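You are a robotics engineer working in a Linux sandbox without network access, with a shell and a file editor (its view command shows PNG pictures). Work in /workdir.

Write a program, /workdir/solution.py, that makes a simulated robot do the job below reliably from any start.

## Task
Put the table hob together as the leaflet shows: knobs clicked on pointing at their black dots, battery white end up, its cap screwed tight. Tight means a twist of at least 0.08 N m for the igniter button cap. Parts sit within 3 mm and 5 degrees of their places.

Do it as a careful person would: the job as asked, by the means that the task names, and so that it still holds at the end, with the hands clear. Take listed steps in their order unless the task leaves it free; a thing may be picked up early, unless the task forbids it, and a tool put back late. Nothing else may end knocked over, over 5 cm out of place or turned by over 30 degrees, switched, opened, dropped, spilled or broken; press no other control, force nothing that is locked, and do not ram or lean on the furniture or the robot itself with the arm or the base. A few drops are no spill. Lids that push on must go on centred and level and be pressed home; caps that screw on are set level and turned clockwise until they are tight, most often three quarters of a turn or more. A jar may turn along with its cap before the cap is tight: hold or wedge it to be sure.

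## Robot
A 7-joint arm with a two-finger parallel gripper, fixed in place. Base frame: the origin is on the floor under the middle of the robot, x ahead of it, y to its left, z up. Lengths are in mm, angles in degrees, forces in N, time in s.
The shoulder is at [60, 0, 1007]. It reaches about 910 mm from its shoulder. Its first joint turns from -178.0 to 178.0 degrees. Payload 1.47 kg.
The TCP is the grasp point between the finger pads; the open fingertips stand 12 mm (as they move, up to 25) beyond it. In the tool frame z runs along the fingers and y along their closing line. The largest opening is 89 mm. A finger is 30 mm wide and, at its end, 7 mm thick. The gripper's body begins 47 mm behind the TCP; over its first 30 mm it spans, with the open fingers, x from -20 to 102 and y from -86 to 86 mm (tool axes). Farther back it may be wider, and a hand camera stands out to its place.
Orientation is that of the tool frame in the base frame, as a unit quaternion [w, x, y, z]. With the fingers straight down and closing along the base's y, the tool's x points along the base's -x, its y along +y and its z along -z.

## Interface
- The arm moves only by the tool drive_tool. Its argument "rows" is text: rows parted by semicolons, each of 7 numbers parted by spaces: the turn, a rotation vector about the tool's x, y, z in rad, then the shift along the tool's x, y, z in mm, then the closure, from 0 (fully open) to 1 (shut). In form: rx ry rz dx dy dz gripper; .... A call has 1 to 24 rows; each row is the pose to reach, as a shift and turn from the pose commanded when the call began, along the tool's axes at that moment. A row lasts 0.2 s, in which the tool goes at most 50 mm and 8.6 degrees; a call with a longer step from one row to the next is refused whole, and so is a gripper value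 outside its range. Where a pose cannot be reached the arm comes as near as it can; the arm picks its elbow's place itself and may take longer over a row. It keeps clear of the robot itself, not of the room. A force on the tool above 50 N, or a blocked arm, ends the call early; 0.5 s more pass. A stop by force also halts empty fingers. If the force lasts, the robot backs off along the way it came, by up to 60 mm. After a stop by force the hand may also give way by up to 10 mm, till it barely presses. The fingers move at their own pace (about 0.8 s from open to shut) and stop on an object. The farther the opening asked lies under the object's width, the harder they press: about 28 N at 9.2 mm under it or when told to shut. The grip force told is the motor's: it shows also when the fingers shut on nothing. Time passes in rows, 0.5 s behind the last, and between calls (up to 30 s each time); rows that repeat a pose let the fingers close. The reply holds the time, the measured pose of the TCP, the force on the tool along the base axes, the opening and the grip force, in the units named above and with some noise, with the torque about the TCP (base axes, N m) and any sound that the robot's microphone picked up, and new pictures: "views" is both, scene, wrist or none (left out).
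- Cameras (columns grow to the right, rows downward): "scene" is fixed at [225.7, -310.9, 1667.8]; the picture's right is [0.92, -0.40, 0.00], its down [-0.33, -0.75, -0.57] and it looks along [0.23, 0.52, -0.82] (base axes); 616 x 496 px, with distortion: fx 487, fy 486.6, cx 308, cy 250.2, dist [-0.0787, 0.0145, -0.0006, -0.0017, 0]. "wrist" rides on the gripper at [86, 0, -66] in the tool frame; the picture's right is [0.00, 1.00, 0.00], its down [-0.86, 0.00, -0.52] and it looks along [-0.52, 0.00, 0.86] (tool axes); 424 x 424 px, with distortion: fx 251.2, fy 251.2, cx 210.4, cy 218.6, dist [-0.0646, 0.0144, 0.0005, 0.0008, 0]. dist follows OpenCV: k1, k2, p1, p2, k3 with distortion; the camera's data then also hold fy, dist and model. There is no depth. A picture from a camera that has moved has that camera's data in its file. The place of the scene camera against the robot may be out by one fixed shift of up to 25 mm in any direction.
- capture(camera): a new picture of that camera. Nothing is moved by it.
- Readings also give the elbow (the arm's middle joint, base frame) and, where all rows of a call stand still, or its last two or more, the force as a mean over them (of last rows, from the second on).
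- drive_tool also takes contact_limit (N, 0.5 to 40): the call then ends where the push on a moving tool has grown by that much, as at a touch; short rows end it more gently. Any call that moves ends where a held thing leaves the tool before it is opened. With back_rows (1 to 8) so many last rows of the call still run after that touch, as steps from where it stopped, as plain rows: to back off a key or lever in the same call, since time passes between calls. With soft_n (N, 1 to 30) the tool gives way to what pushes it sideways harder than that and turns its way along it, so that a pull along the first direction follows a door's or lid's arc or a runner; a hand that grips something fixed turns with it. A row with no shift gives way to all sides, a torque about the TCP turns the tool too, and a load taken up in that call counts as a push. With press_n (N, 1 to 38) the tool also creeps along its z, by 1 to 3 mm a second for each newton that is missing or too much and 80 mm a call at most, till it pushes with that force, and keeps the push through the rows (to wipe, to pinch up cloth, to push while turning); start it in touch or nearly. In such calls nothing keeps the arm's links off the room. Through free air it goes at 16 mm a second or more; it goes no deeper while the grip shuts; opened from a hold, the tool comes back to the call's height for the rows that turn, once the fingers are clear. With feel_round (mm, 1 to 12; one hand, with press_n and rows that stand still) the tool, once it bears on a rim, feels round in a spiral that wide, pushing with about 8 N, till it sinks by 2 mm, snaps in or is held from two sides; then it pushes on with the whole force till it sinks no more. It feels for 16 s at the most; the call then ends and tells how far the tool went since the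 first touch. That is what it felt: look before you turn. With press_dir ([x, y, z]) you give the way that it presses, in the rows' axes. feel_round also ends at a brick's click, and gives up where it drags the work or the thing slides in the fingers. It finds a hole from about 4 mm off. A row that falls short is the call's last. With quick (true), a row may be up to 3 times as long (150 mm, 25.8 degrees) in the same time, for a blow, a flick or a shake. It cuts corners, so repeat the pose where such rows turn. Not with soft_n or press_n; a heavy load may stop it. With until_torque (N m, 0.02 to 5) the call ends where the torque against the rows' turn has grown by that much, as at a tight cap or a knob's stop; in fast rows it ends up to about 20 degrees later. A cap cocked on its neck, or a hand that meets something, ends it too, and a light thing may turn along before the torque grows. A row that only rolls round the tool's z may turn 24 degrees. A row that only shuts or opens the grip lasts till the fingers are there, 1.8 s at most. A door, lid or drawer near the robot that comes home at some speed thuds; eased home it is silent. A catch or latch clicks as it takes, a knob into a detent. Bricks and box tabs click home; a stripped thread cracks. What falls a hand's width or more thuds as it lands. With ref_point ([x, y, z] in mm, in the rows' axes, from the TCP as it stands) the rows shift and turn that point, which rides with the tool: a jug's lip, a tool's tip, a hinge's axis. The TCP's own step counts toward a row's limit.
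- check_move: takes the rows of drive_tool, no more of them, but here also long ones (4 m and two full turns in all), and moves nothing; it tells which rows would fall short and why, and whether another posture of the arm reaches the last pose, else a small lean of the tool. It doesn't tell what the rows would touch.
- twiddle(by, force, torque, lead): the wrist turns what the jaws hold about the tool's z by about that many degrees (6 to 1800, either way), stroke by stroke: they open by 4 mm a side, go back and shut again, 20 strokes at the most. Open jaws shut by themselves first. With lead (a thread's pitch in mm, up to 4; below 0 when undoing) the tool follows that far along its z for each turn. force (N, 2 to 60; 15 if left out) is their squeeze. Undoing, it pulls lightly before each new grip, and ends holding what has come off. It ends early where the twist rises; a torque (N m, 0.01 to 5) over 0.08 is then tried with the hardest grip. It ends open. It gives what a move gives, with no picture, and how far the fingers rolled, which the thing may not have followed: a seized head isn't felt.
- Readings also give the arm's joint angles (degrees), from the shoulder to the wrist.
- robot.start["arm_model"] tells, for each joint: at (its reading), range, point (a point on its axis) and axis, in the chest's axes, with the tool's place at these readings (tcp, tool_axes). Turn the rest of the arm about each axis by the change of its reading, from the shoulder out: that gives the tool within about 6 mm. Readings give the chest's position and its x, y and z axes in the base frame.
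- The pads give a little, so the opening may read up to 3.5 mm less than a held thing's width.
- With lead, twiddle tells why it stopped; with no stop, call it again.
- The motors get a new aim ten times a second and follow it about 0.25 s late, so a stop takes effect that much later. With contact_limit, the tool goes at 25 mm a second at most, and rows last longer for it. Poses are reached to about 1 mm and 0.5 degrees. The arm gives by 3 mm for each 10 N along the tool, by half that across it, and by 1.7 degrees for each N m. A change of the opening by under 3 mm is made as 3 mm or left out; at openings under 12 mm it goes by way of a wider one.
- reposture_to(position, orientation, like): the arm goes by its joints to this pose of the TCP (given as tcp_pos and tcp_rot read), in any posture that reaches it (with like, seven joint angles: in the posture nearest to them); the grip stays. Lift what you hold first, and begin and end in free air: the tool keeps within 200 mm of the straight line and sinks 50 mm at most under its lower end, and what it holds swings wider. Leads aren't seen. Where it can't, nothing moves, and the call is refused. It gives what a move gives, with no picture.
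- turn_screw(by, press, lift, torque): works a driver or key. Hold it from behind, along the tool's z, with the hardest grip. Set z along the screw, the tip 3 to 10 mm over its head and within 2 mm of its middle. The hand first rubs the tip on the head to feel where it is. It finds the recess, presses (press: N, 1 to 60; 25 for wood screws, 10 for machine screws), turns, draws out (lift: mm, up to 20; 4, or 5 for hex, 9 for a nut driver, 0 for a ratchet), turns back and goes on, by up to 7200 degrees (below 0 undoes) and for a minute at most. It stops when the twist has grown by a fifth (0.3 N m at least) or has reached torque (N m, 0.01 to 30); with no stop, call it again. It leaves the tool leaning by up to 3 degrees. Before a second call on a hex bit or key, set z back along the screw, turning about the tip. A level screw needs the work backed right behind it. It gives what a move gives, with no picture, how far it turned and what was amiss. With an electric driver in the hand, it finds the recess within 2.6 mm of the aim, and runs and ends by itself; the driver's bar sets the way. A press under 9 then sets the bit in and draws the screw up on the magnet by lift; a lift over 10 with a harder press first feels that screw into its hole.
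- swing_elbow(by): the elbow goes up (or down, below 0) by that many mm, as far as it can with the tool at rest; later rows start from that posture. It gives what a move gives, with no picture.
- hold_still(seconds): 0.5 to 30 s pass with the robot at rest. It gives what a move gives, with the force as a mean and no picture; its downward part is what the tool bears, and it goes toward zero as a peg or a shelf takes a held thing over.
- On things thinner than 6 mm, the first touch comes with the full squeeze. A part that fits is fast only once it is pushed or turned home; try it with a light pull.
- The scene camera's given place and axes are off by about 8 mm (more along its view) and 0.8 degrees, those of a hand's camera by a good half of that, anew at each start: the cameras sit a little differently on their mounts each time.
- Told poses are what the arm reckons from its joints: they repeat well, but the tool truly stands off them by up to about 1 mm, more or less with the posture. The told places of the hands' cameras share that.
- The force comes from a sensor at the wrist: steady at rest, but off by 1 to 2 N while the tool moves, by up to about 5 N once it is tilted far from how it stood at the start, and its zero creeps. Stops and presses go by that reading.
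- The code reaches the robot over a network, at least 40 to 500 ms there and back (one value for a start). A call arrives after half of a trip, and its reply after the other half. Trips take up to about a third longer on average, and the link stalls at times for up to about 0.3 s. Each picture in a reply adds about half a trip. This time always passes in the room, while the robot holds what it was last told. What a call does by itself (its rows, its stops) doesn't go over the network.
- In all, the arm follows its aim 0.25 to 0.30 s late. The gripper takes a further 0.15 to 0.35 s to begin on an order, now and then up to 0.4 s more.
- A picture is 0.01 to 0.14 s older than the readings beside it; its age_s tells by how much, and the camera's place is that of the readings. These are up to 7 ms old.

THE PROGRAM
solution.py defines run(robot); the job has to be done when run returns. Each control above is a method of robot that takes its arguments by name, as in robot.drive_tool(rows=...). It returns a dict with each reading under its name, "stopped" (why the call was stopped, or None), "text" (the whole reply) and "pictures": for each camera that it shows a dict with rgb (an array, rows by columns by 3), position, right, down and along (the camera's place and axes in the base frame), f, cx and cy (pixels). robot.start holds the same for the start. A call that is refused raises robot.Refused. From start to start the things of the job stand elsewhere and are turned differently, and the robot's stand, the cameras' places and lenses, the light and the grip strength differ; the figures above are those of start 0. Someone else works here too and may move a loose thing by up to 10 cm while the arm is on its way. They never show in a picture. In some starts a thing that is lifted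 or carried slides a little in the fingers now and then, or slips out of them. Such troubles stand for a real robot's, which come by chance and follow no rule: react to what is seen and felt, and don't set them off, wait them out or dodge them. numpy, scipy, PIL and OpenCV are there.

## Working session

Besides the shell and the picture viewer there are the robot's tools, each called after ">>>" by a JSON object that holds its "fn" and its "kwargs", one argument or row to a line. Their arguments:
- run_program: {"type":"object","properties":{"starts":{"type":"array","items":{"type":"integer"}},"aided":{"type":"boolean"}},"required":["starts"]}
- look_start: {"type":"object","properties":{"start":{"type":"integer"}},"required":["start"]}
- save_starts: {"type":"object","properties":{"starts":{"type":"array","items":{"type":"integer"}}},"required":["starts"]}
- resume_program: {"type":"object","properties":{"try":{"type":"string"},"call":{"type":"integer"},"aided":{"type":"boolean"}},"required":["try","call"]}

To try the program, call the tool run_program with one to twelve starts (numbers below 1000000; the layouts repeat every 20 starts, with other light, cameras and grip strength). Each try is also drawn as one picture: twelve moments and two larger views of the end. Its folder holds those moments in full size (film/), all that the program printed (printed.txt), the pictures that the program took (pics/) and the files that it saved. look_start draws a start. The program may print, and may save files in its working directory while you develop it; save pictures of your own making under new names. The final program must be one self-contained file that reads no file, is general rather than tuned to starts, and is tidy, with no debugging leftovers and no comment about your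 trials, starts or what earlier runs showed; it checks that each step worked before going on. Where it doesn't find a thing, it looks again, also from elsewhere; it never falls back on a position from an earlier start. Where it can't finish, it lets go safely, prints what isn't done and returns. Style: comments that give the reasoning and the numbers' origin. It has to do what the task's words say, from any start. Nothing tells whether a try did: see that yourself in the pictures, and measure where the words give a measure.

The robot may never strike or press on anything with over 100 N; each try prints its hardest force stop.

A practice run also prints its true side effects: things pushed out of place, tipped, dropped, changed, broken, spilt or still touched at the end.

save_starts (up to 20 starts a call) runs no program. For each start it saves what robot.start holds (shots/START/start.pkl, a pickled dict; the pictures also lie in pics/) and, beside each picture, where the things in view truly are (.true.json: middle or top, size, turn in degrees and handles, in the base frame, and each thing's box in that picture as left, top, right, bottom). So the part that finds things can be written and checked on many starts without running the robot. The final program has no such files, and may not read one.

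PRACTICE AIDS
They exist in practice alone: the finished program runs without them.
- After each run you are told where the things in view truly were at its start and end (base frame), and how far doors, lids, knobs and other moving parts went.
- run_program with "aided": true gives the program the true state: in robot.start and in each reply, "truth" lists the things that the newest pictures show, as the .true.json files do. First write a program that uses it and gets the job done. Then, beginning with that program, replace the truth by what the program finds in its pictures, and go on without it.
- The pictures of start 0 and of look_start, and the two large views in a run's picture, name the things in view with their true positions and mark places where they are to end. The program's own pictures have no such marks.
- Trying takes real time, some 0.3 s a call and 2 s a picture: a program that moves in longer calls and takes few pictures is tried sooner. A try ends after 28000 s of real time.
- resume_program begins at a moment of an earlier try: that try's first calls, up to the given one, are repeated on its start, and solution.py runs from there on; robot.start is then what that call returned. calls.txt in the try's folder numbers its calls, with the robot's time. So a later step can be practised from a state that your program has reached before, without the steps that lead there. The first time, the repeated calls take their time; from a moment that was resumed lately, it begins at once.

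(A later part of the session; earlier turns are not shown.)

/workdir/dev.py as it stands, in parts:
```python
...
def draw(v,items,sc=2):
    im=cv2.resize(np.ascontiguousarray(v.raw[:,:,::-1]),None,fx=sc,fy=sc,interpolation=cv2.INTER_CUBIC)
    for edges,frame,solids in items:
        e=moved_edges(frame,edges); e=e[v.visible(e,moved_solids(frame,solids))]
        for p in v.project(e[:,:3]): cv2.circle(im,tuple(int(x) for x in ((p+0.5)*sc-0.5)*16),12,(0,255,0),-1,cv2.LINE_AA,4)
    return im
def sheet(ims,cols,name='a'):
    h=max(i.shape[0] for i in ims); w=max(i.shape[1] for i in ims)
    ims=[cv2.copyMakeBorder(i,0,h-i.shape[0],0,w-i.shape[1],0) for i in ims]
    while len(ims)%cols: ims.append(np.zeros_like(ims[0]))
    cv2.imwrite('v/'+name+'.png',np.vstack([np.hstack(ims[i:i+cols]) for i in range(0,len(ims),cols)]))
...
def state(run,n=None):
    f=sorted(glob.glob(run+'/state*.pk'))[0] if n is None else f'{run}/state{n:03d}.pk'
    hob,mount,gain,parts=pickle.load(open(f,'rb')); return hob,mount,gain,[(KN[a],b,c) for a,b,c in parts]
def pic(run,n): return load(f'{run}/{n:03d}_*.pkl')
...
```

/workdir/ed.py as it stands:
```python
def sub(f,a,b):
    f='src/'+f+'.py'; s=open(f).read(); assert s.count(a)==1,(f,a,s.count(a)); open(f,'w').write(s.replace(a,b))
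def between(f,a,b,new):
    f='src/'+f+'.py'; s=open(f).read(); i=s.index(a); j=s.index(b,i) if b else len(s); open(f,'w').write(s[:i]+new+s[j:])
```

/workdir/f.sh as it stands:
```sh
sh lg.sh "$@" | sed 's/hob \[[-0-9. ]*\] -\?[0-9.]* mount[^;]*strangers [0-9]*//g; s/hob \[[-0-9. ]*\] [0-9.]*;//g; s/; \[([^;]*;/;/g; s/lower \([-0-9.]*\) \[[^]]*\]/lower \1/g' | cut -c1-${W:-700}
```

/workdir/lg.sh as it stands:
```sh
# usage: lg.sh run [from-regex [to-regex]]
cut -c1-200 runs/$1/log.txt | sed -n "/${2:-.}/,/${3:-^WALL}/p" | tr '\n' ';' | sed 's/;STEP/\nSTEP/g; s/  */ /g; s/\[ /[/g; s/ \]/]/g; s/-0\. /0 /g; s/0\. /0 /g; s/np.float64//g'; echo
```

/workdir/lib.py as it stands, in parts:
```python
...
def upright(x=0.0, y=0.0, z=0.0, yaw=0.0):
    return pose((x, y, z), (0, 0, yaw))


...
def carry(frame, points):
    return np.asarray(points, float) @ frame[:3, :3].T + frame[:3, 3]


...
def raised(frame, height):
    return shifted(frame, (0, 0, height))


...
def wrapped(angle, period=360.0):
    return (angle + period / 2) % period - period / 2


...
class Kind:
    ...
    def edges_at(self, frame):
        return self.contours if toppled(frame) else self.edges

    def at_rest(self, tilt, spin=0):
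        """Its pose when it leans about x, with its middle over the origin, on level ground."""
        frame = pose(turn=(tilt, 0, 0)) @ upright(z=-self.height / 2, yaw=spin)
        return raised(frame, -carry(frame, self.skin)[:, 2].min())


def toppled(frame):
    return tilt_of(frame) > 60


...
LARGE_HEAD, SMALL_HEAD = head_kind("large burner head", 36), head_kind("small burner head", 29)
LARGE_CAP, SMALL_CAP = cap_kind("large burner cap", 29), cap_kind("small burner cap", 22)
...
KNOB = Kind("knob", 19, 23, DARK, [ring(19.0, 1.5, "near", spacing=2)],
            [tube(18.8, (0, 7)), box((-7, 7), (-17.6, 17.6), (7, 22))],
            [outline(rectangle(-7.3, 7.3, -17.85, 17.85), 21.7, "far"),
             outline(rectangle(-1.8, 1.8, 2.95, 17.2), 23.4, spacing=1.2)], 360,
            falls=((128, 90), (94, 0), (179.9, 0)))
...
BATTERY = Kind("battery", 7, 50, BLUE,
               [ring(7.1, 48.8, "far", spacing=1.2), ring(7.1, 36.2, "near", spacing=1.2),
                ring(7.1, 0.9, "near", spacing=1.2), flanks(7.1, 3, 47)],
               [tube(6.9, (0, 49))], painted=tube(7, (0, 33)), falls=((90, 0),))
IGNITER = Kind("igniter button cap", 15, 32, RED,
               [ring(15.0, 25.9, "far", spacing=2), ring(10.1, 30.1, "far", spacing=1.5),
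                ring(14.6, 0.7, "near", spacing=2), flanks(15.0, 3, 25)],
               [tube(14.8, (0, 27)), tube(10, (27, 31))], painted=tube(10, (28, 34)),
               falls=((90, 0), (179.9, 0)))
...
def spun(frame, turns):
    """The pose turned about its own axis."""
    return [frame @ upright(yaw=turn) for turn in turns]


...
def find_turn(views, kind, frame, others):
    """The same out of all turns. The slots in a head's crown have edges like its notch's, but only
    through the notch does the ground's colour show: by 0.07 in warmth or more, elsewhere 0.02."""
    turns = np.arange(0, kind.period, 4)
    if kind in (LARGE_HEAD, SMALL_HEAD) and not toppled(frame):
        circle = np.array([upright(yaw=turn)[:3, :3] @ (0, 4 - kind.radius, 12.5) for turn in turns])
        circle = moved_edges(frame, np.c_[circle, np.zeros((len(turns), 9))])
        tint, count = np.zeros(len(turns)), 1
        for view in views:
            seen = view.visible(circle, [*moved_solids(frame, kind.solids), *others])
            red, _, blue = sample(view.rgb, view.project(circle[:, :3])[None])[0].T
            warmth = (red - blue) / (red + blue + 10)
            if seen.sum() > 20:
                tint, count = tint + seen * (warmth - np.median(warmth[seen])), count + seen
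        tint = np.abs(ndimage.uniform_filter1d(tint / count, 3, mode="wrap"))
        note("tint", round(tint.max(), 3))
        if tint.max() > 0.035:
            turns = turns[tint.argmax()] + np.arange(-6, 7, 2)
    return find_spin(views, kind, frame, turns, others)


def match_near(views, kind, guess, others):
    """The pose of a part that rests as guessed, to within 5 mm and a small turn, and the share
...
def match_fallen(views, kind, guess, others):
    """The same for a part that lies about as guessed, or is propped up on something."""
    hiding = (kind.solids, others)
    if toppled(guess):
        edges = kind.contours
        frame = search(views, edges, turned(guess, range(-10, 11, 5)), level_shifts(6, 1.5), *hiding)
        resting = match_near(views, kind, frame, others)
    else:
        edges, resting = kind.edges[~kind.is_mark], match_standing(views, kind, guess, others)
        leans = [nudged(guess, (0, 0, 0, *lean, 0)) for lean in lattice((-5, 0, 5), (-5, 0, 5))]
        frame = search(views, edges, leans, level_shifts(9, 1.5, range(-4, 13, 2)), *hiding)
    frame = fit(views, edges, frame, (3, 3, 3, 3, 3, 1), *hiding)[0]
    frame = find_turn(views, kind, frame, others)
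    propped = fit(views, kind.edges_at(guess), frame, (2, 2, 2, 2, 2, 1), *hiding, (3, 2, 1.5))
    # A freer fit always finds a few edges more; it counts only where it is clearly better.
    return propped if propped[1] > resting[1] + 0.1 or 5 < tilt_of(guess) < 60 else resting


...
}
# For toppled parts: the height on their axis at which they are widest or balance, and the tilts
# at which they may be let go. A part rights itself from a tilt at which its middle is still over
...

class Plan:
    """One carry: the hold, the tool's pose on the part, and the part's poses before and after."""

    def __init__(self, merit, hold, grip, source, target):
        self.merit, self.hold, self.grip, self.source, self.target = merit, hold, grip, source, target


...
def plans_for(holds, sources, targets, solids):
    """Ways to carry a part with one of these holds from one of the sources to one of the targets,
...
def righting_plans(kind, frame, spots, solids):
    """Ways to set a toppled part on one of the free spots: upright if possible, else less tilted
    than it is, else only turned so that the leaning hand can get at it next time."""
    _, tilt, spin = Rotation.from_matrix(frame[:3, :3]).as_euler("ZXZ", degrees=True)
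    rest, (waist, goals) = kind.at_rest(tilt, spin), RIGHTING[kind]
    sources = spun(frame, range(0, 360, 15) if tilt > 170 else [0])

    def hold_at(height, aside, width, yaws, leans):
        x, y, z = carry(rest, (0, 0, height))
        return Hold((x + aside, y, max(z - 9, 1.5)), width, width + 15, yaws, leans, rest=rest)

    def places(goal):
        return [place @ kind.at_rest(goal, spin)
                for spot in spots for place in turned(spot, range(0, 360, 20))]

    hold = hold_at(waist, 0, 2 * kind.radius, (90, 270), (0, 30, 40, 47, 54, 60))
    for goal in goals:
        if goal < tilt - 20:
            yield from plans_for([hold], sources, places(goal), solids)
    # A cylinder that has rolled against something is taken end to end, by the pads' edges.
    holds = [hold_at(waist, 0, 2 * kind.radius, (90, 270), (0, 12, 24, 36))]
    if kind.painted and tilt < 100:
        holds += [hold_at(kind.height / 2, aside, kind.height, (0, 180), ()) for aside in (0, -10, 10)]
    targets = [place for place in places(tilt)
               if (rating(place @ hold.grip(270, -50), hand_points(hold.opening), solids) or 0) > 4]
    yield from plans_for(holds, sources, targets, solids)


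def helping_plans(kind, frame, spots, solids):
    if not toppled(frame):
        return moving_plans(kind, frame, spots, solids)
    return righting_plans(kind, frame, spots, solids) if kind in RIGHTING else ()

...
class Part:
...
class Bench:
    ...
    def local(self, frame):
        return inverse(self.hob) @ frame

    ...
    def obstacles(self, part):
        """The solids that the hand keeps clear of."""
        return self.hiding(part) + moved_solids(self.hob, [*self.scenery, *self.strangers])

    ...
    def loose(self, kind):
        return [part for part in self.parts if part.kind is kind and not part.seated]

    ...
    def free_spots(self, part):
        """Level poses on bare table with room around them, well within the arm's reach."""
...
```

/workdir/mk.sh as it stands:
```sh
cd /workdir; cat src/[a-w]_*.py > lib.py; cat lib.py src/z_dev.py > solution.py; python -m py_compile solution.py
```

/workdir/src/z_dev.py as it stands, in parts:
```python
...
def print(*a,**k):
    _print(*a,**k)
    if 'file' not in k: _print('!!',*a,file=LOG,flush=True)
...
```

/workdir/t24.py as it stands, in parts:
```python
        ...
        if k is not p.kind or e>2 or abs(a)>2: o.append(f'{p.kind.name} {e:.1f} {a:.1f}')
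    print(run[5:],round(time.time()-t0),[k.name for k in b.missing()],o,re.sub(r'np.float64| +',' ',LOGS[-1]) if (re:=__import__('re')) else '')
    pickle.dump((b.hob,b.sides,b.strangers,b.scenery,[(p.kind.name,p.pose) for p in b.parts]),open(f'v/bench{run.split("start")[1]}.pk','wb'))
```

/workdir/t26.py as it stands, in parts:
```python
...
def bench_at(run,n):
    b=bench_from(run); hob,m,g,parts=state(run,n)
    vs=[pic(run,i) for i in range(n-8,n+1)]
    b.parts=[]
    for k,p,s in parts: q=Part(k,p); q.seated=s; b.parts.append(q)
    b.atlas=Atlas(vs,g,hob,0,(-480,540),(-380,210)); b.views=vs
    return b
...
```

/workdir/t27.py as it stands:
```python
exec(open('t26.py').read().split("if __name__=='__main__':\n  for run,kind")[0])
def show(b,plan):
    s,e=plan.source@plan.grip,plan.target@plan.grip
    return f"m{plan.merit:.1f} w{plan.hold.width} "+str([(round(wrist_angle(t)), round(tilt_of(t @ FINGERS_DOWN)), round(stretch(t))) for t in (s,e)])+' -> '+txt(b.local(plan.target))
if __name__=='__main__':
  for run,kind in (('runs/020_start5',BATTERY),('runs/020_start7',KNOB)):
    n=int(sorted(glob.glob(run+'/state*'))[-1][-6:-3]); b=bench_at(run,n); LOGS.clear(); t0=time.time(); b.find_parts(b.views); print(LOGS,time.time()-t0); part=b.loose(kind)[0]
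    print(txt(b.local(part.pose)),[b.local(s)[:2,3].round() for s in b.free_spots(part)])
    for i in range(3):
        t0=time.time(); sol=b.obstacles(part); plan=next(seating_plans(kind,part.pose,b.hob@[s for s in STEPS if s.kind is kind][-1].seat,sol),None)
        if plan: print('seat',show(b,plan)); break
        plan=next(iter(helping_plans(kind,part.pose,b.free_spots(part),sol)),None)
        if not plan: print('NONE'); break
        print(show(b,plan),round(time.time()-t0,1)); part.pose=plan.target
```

```bash
cd /workdir; python sm.py 022 | grep -v -E "feel stopped|^  (left|right) pan support 0 [0-9.]*: held[^;]*$" | cut -c1-260; W=520 sh f.sh 022_start31 "STEP large burner head 0"
```

```text
022_start21 OK ['394 cpu 13'] strokes 1080 3 ['[0.23, 0.19, 0.13]']
  right drip dish 0 76.5: confirm [1.1 0.] 0.54 0
  review 0 0: confirm [0.4 2.4] 0.65 3
022_start24 OK ['463 cpu 18'] strokes 1075 3 ['[0.25, 0.24, 0.18]']
  large burner head 0 108.9: held [-0.3 -0.1 0.6 0.3 -0.1 -2.7] 0.72; confirm [0.4 2.2] 0.82 3
  review 0 0: confirm [0.3 3.1] 0.77 3
022_start28 OK ['426 cpu 14'] strokes 1079 3 ['[0.23, 0.24, 0.13]']
  small burner head 0 139.8: held [-0.3 0.1 0.5 -0. -0.1 -0.9] 0.57
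  review 0 0: confirm [0.3 2.1] 0.62 3
022_start29 OK ['513 cpu 20'] strokes 1080 4 ['[0.25, 0.25, 0.17]']
  small burner head 0 160.7: !! small burner head: the fingers closed to 0 mm, not on the part
  right knob 0 437.8: [49] look [-0.1 0.2 2.4] 0.8 60 89; gripped 14.0 90 16
022_start30 OK ['425 cpu 13'] strokes 1080 1 ['[0.3, 0.23, 0.18]']

022_start31 FAIL ['850 cpu 377'] strokes 0 0 []
  large burner head 0 109.7: SLIP at [357.9, 210.9, 882.2] 128.6; !! large burner head: it slipped out
  large burner head 1 128.6: SLIP at [395.6, -159.9, 841.7] 224.3; !! large burner head: it slipped out
  large burner head 2 224.3: [37] look [-0.7 1. 0.] 0.68 60 89
  large burner head 4 411.8: [57] look [0.5 -0.5 0.] 0.62 60 89
  large burner head 5 500.2: [67] look [0.4 -0.5 0.] 0.63 60 89
  large burner head 6 603.2: [77] look [0.3 -0.4 0.] 0.64 60 89
  large burner head 7 696.4: [87] look [-0.6 1.4 0.] 0.68 60 89
  large burner head 8 786.3: [97] look [-1. 1.4 0.] 0.69 60 89
  large burner head 9 883.3: [107] look [-0.6 1.4 0.] 0.7 60 89; SLIP at [396.9, -161.6, 835.3] 965.3; !! large burner head: it slipped out
022_start32 OK ['484 cpu 13'] strokes 1079 7 ['[0.26, 0.15, 0.21]']

022_start33 OK ['445 cpu 21'] strokes 1079 1 ['[0.31, 0.21, 0.26]']
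  left drip dish 0 34.6: !! left drip dish: the fingers closed to 0 mm, not on the part
  small burner head 0 194.3: confirm [0.3 2.9] 0.93 3
022_start34 OK ['436 cpu 13'] strokes 1080 5 ['[0.22, 0.18, 0.1]']
  right drip dish 0 83.5: [15] look [0.3 2.6 0.] 0.85 60 89
022_start36 OK ['438 cpu 14'] strokes 1079 10 ['[0.25, 0.17, 0.17]']
  left drip dish 0 34.8: [12] held [-0.4 0.3 -2.9 -0.2 1.2 -0.] 0.95
  left pan support 0 226.9: gripped 6.0 45 20
  right knob 0 326.6: [41] look [0.8 -0.1 -2.6] 0.93 60 89; held [0.7 -0.6 -3.9 0.1 0.1 0.] 0.98
022_start37 OK ['521 cpu 18'] strokes 1084 5 ['[0.27, 0.13, 0.09]']
  right pan support 0 321.1: [33] look [-0.6 0.2 -1.] 0.14 60 89; !! right pan support: it is not where it was seen
022_start39 OK ['460 cpu 12'] strokes 1086 4 ['[0.28, 0.26, 0.18]']
  igniter button cap 0 438.8: set [0.6 0.9 0. 0.]
STEP large burner head 0 109.7;plan 9.9 [(145, 0, 287), (-143, 0, 485)] 0 0;[17] look [-0.1 0.1 0.7] 0.96 60 89;gripped 50.4 73 0;carry 124;SLIP at [357.9, 210.9, 882.2] 128.6;!! large burner head: it slipped out
STEP large burner head 1 128.6;tint 0.025;tint 0.13;tint 0.106;tint 0.021;tint 0.027;tint 0.106;tint 0.152;tint 0.006;tint 0.022;tint 0.056;tint 0.011;tint 0.012;tint 0.18;tint 0.18;tint 0.106;tint 0.111;tint 0.027;tint 0.061;tint 0.127;tint 0.099;tint 0.114;tint 0.113;tint 0.029;tint 0.023;tint 0.086;tint 0.099;tint 0.063;tint 0.051;tint 0.022;tint 0.02;tint 0.129;tint 0.128;tint 0.047;tint 0.009;tint 0.137;tint 0.007;tint 0.069;tint 0.009;tint 0.121;tint 0.12;tint 0.064;tint 0.01;tint 0.073;tint 0.042;tint 0.041;
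STEP large burner head 2 224.3;tint 0.05;tint 0.121;tint 0.066;tint 0.111;tint 0.016;tint 0.009;tint 0.109;tint 0.135;tint 0.038;tint 0.01;tint 0.008;tint 0.011;tint 0.066;tint 0.064;tint 0.111;tint 0.112;tint 0.059;tint 0.062;tint 0.11;tint 0.063;tint 0.096;tint 0.082;tint 0.012;tint 0.012;tint 0.099;tint 0.107;tint 0.135;tint 0.127;tint 0.164;tint 0.011;tint 0.077;tint 0.016;tint 0.044;tint 0.148;tint 0.041;tint 0.051;tint 0.045;tint 0.023;tint 0.049;tint 0.006;tint 0.047;tint 0.008;tint 0.118;tint 0.116;fallen l
STEP large burner head 3 321.2;tint 0.038;tint 0.144;tint 0.072;tint 0.017;tint 0.093;tint 0.007;tint 0.104;tint 0.015;tint 0.024;tint 0.041;tint 0.01;tint 0.003;tint 0.072;tint 0.08;tint 0.093;tint 0.051;tint 0.099;tint 0.117;tint 0.048;tint 0.08;tint 0.126;tint 0.136;tint 0.032;tint 0.031;tint 0.067;tint 0.055;tint 0.156;tint 0.151;tint 0.119;tint 0.127;tint 0.079;tint 0.006;tint 0.137;tint 0.083;tint 0.064;tint 0.015;tint 0.122;tint 0.119;tint 0.064;tint 0.017;tint 0.076;tint 0.038;tint 0.016;tint 0.065;fallen k
STEP large burner head 4 411.8;tint 0.056;tint 0.106;tint 0.077;tint 0.029;tint 0.092;tint 0.009;tint 0.116;tint 0.028;tint 0.032;tint 0.029;tint 0.011;tint 0.007;tint 0.077;tint 0.079;tint 0.029;tint 0.033;tint 0.083;tint 0.128;tint 0.07;tint 0.091;tint 0.116;tint 0.129;tint 0.032;tint 0.044;tint 0.067;tint 0.056;tint 0.127;tint 0.141;tint 0.116;tint 0.116;tint 0.082;tint 0.007;tint 0.126;tint 0.077;tint 0.066;tint 0.008;tint 0.119;tint 0.12;tint 0.061;tint 0.008;tint 0.052;tint 0.048;tint 0.016;tint 0.015;fallen 
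STEP large burner head 5 500.2;tint 0.042;tint 0.077;tint 0.071;tint 0.112;tint 0.018;tint 0.007;tint 0.101;tint 0.148;tint 0.017;tint 0.011;tint 0.018;tint 0.015;tint 0.071;tint 0.076;tint 0.112;tint 0.111;tint 0.069;tint 0.076;tint 0.109;tint 0.108;tint 0.095;tint 0.077;tint 0.117;tint 0.055;tint 0.1;tint 0.103;tint 0.119;tint 0.107;tint 0.076;tint 0.01;tint 0.149;tint 0.049;tint 0.058;tint 0.148;tint 0.042;tint 0.056;tint 0.043;tint 0.033;tint 0.035;tint 0.039;tint 0.049;tint 0.01;tint 0.117;tint 0.113;fallen la
STEP large burner head 6 603.2;tint 0.03;tint 0.148;tint 0.068;tint 0.017;tint 0.047;tint 0.008;tint 0.104;tint 0.012;tint 0.041;tint 0.064;tint 0.011;tint 0.012;tint 0.068;tint 0.065;tint 0.047;tint 0.05;tint 0.109;tint 0.122;tint 0.062;tint 0.067;tint 0.119;tint 0.136;tint 0.029;tint 0.018;tint 0.065;tint 0.049;tint 0.154;tint 0.152;tint 0.091;tint 0.007;tint 0.072;tint 0.011;tint 0.066;tint 0.015;tint 0.066;tint 0.008;tint 0.06;tint 0.009;tint 0.052;tint 0.007;tint 0.02;tint 0.051;tint 0.021;tint 0.017;fallen la
STEP large burner head 7 696.4;tint 0.054;tint 0.14;tint 0.064;tint 0.019;tint 0.09;tint 0.007;tint 0.107;tint 0.029;tint 0.088;tint 0.059;tint 0.012;tint 0.016;tint 0.064;tint 0.068;tint 0.09;tint 0.051;tint 0.105;tint 0.122;tint 0.072;tint 0.068;tint 0.125;tint 0.136;tint 0.023;tint 0.042;tint 0.064;tint 0.056;tint 0.135;tint 0.146;tint 0.129;tint 0.126;tint 0.056;tint 0.007;tint 0.137;tint 0.089;tint 0.069;tint 0.015;tint 0.064;tint 0.013;tint 0.041;tint 0.009;tint 0.053;tint 0.037;tint 0.02;tint 0.018;fallen la
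STEP large burner head 8 786.3;tint 0.052;tint 0.07;tint 0.079;tint 0.112;tint 0.017;tint 0.009;tint 0.109;tint 0.137;tint 0.023;tint 0.011;tint 0.014;tint 0.014;tint 0.079;tint 0.08;tint 0.112;tint 0.113;tint 0.082;tint 0.08;tint 0.113;tint 0.101;tint 0.093;tint 0.057;tint 0.014;tint 0.013;tint 0.091;tint 0.104;tint 0.1;tint 0.103;tint 0.074;tint 0.01;tint 0.078;tint 0.013;tint 0.058;tint 0.146;tint 0.068;tint 0.008;tint 0.043;tint 0.004;tint 0.039;tint 0.007;tint 0.046;tint 0.012;tint 0.117;tint 0.116;fallen knob
STEP large burner head 9 883.3;tint 0.045;tint 0.145;tint 0.075;tint 0.017;tint 0.066;tint 0.006;tint 0.106;tint 0.015;tint 0.036;tint 0.043;tint 0.012;tint 0.014;tint 0.075;tint 0.075;tint 0.025;tint 0.025;tint 0.094;tint 0.127;tint 0.076;tint 0.075;tint 0.121;tint 0.122;tint 0.03;tint 0.02;tint 0.063;tint 0.044;tint 0.108;tint 0.152;tint 0.119;tint 0.131;tint 0.112;tint 0.007;tint 0.126;tint 0.089;tint 0.066;tint 0.013;tint 0.056;tint 0.009;tint 0.053;tint 0.008;tint 0.019;tint 0.069;tint 0.02;tint 0.021;fallen l
```

```bash
cd /workdir; sed -i '/note("tint"/d' src/f_parts.py; grep -v tint runs/022_start31/log.txt | sed -n '/STEP large burner head 1/,/STEP large burner head 5/p' | cut -c1-330 | sed 's/np.float64//g; s/hob .*strangers//' ; python - <<'E'
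exec(open('dev.py').read())
run='runs/022_start31'; ims=[]
for n in (27,37,47,57,67,107):
    v=pic(run,n); hob,m,g,parts=state(run,n-1); P=[p for k,p,s in parts if k is LARGE_HEAD][0]
    im=draw(v,[(LARGE_HEAD.edges_at(P),P,LARGE_HEAD.solids)],2); ims.append(im[200:760,144:704])
sheet(ims,3)
E
```

```text
STEP large burner head 1 128.6
fallen knob 1.25 0.9 [ 283. -262.    0.] 0
fallen large burner head 1.04 0.83 [ -79. -157.   26.] 180
PARTS 26  3 missing []
    [('small b', 63, -218, 0, 0), ('igniter', 182, -256, 0, 0), ('small b', 146, -178, 0, 0), ('knob', -197, -253, 0, 0), ('pan sup', 302, 24, 0, 0), ('large b', -23, -185, 0, 0), ('battery', -32, -242, 0, 0), ('pan sup', -317, 46, 0, 0), ('knob', 283, -262, 0, 0), ('large b', -79, -157, 26, 180)]
plan 3.5 [(-152, 12, 354), (34, 12, 257)] 180 180
[27] look [0.6 0.2 0. ] 0.88 60 89
gripped 71.6 90 12
carry 84
SLIP at [395.6, -159.9, 841.7] 224.3
!! large burner head: it slipped out
STEP large burner head 2 224.3
fallen large burner head 1.08 0.86 [ 278. -138.   26.] 180
PARTS 36  3 missing []
    [('small b', 63, -218, 0, 0), ('large b', -28, -187, 0, 0), ('igniter', 182, -256, 0, 0), ('knob', -197, -253, 0, 0), ('knob', 284, -262, 0, 0), ('small b', 146, -178, 0, 0), ('battery', -33, -242, 0, 0), ('pan sup', 302, 24, 0, 0), ('pan sup', -317, 46, 0, 0), ('large b', 278, -138, 26, 180)]
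plan 12.0 [(-7, 0, 324), (14, 0, 298)] 180 180
[37] look [-0.7  1.   0. ] 0.68 60 89
gripped 71.6 30 0
carry 78
lower 0.1 [0.3, -0.3, 0.4] True
STEP large burner head 3 321.2
fallen knob 1.23 0.88 [-197. -253.    0.] 0
fallen knob 1.08 0.73 [ 283. -262.    0.] 0
fallen large burner head 1.03 0.8 [ 263. -158.   26.] 180
PARTS 46  3 missing []
    [('large b', -28, -188, 0, 0), ('small b', 63, -218, 0, 0), ('igniter', 182, -256, 0, 0), ('small b', 146, -178, 0, 0), ('knob', -197, -253, 0, 0), ('pan sup', 302, 24, 0, 0), ('battery', -33, -243, 0, 0), ('pan sup', -318, 46, 0, 0), ('knob', 283, -262, 0, 0), ('large b', 263, -158, 26, 180)]
plan 12.0 [(-6, 0, 300), (14, 0, 298)] 180 180
[47] look [-0.8  1.1  0. ] 0.72 60 89
gripped 71.6 60 0
carry 78
lower -0.1 [0.2, -0.2, 0.9] True
STEP large burner head 4 411.8
fallen large burner head 1.23 0.88 [ 263. -157.   28.] 177
PARTS 56  3 missing []
    [('igniter', 182, -256, 0, 0), ('large b', -28, -188, 0, 0), ('small b', 63, -218, 0, 0), ('small b', 146, -178, 0, 0), ('knob', 284, -262, 0, 0), ('knob', -197, -253, 0, 0), ('pan sup', 302, 24, 0, 0), ('battery', -32, -242, 0, 0), ('pan sup', -318, 46, 0, 0), ('large b', 263, -157, 28, 177)]
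plan 12.0 [(-3, 4, 312), (14, 0, 298)] 177 177
[57] look [ 0.5 -0.5  0. ] 0.62 60 89
gripped 71.6 173 4
carry 78
lower 1.8 [0.3, -0.2, 0.1] True
lower 1.7 [0.0, 0.4, 1.0] True
STEP large burner head 5 500.2
```

View /workdir/v/a.png

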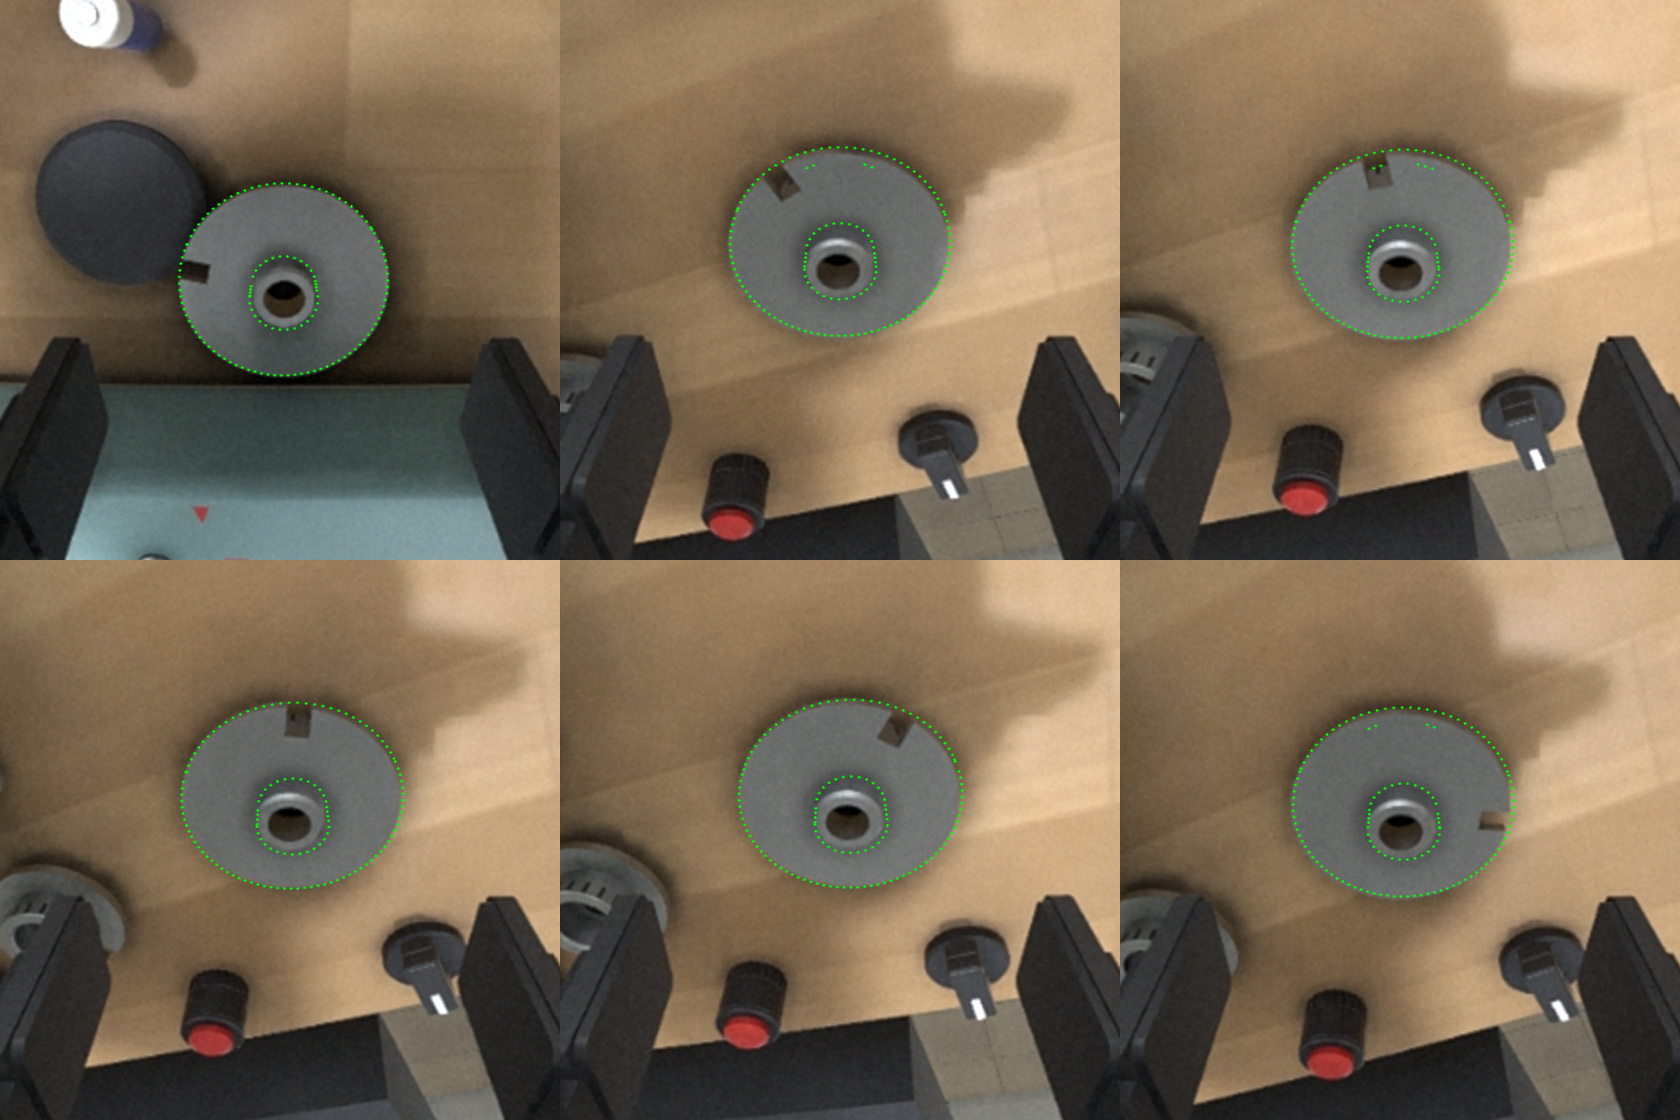

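```bash
cd /workdir; python - <<'E'
exec(open('ed.py').read())
sub('f_parts','''    if kind in (LARGE_HEAD, SMALL_HEAD) and not toppled(frame):
        circle = np.array([upright(yaw=turn)[:3, :3] @ (0, 4 - kind.radius, 12.5) for turn in turns])''','''    if kind in (LARGE_HEAD, SMALL_HEAD):
        circle = np.array([carry(upright(yaw=turn), (0, 4 - kind.radius, 11.5)) for turn in turns])''')
sub('f_parts','''            turns = turns[tint.argmax()] + np.arange(-6, 7, 2)
''','''            frame, turns = frame @ upright(yaw=turns[tint.argmax()]), range(-6, 7, 2)
''')
sub('f_parts','''        resting = match_near(views, kind, frame, others)
''','''        resting = match_near(views, kind, find_turn(views, kind, frame, others), others)
''')
between('g_plan','# For toppled parts:','class Plan','''# For toppled parts: the height on their axis at which they are widest or balance, and the ways to
# let them go, as a tilt and a height over the table. A part rights itself from a tilt at which
# its middle is still over its foot; one that is upside down may have to be laid on its side first.
# Flat ones can be turned by about 100 degrees before the hand camera would meet the table.
FLIPS = ((70, 0), (70, 8), (70, 16), (76, 16), (76, 26))
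RIGHTING = {BATTERY: (31, [(0, 0)]), IGNITER: (17, [(0, 0), (20, 0), (90, 0)]),
            KNOB: (4, [(0, 0), (25, 0), (45, 0), (45, 8), (90, 0), (80, 12)]),
            LARGE_CAP: (9, FLIPS), SMALL_CAP: (9, FLIPS),
            LARGE_HEAD: (11.5, FLIPS), SMALL_HEAD: (11.5, FLIPS)}


''')
sub('g_plan','''    rest, (waist, goals) = kind.at_rest(tilt, spin), RIGHTING[kind]
    sources = spun(frame, range(0, 360, 15) if tilt > 170 else [0])
''','''    sources, (waist, goals) = [frame], RIGHTING[kind]
    if tilt > 170:
        # Upside down it can be taken from any side, but a pad on a head's notch has no firm hold.
        tilt, spin = 179.9, 0
        sources = spun(frame, [turn for turn in range(0, 360, 15)
                               if not kind.period or abs(wrapped(turn, 180)) < 55])
    rest = kind.at_rest(tilt, spin)
''')
sub('g_plan','''    def places(goal):
        return [place @ kind.at_rest(goal, spin)
''','''    def places(goal, height=0):
        return [raised(place @ kind.at_rest(goal, spin), height)
''')
sub('g_plan','''(0, 30, 40, 47, 54, 60))
    for goal in goals:
        if goal < tilt - 20:
            yield from plans_for([hold], sources, places(goal), solids)
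''','''(0, 25, 32, 40, 47, 54, 58))
    for goal, height in goals:
        if goal < tilt - 20:
            yield from plans_for([hold], sources, places(goal, height), solids)
''')
E
sh mk.sh
cat > t32.py <<'E'
exec(open('t27.py').read().split("if __name__=='__main__':\n  for run,kind in (('runs/020_start5',BATTERY),('runs/020_start7',KNOB)):\n    n=int(sorted(glob.glob(run+'/state*'))[-1][-6:-3]); b=bench_at(run,n); LOGS")[0])
run='runs/022_start31'; b=bench_at(run,36); part=b.loose(LARGE_HEAD)[0]; P=part.pose
for kind,rest in [(LARGE_HEAD,(179.9,0)),(SMALL_HEAD,(179.9,0)),(LARGE_CAP,(179.9,0)),(SMALL_CAP,(179.9,0))]+[(KNOB,f) for f in KNOB.falls]:
    b.parts.remove(part); part=Part(kind,upright(*P[:2,3],b.hob[2,3],40)@kind.at_rest(*rest)); b.parts.append(part); t0=time.time()
    plan=next(iter(helping_plans(kind,part.pose,b.free_spots(part),b.obstacles(part))),None)
    print(kind.name,rest,plan and show(b,plan), plan and (carry(b.local(plan.target),kind.skin)[:,2].min().round()),round(time.time()-t0,1))
E
python t32.py
```

```text
large burner head (179.9, 0) m-2.1 w72 [(23, 32, 459), (8, 78, 208)] -> (319.1,-143.4,46.2 yaw 140.0 tilt 70.0) 16.0 6.4
small burner head (179.9, 0) m3.9 w58 [(23, 32, 461), (39, 72, 209)] -> (-132.0,-200.6,41.7 yaw 180.0 tilt 76.0) 16.0 8.2
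large burner cap (179.9, 0) m1.4 w58 [(23, 32, 461), (7, 72, 255)] -> (355.9,-96.8,41.8 yaw 140.0 tilt 76.0) 16.0 10.8
small burner cap (179.9, 0) m-5.8 w44 [(23, 32, 462), (5, 72, 239)] -> (-220.9,-171.8,34.6 yaw -140.0 tilt 76.0) 16.0 13.1
knob (128, 90) m-6.5 w38 [(-157, 47, 520), (-19, 36, 471)] -> (344.8,-204.4,13.0 yaw 70.0 tilt 45.0) -0.0 5.3
knob (94, 0) m-2.3 w38 [(-157, 47, 518), (-15, 22, 495)] -> (-226.2,-164.6,7.9 yaw 60.0 tilt 25.0) 0.0 4.2
knob (179.9, 0) m-3.8 w38 [(38, 40, 478), (5, 50, 239)] -> (-214.6,-175.8,18.8 yaw -140.0 tilt 90.0) -0.0 12.1
```

```bash
cd /workdir && ls && wc -l src/*.py && cat mk.sh && ls runs | tail -5
```

```text
__pycache__
base.py
cases.py
dev.py
ed.py
f.sh
lg.sh
lib.py
meas.py
mk.sh
mont.py
par_hob.pkl
par_hob2.pkl
par_hob3.pkl
pics
runs
shots
show.py
sm.py
solution.py
src
src_017
start0
t1.py
t10.py
t11.py
t12.py
t13.py
t14.py
t15.py
t16.py
t17.py
t18.py
t19.py
t2.py
t20.py
t21.py
t22.py
t23.py
t24.py
t25.py
t26.py
t27.py
t28.py
t29.py
t3.py
t30.py
t31.py
t32.py
t4.py
t5.py
t6.py
t7.py
t8.py
t9.py
v
   215 src/a_geo.py
   186 src/b_model.py
   193 src/c_view.py
   180 src/d_arm.py
   103 src/e_hob.py
   198 src/f_parts.py
   159 src/g_plan.py
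   244 src/h_bench.py
   399 src/i_job.py
     9 src/x_cap.py
    24 src/x_survey.py
   134 src/x_try.py
    62 src/z_dev.py
  2106 total
cd /workdir; cat src/[a-w]_*.py > lib.py; cat lib.py src/z_dev.py > solution.py; python -m py_compile solution.py
022_start33
022_start34
022_start36
022_start37
022_start39
```

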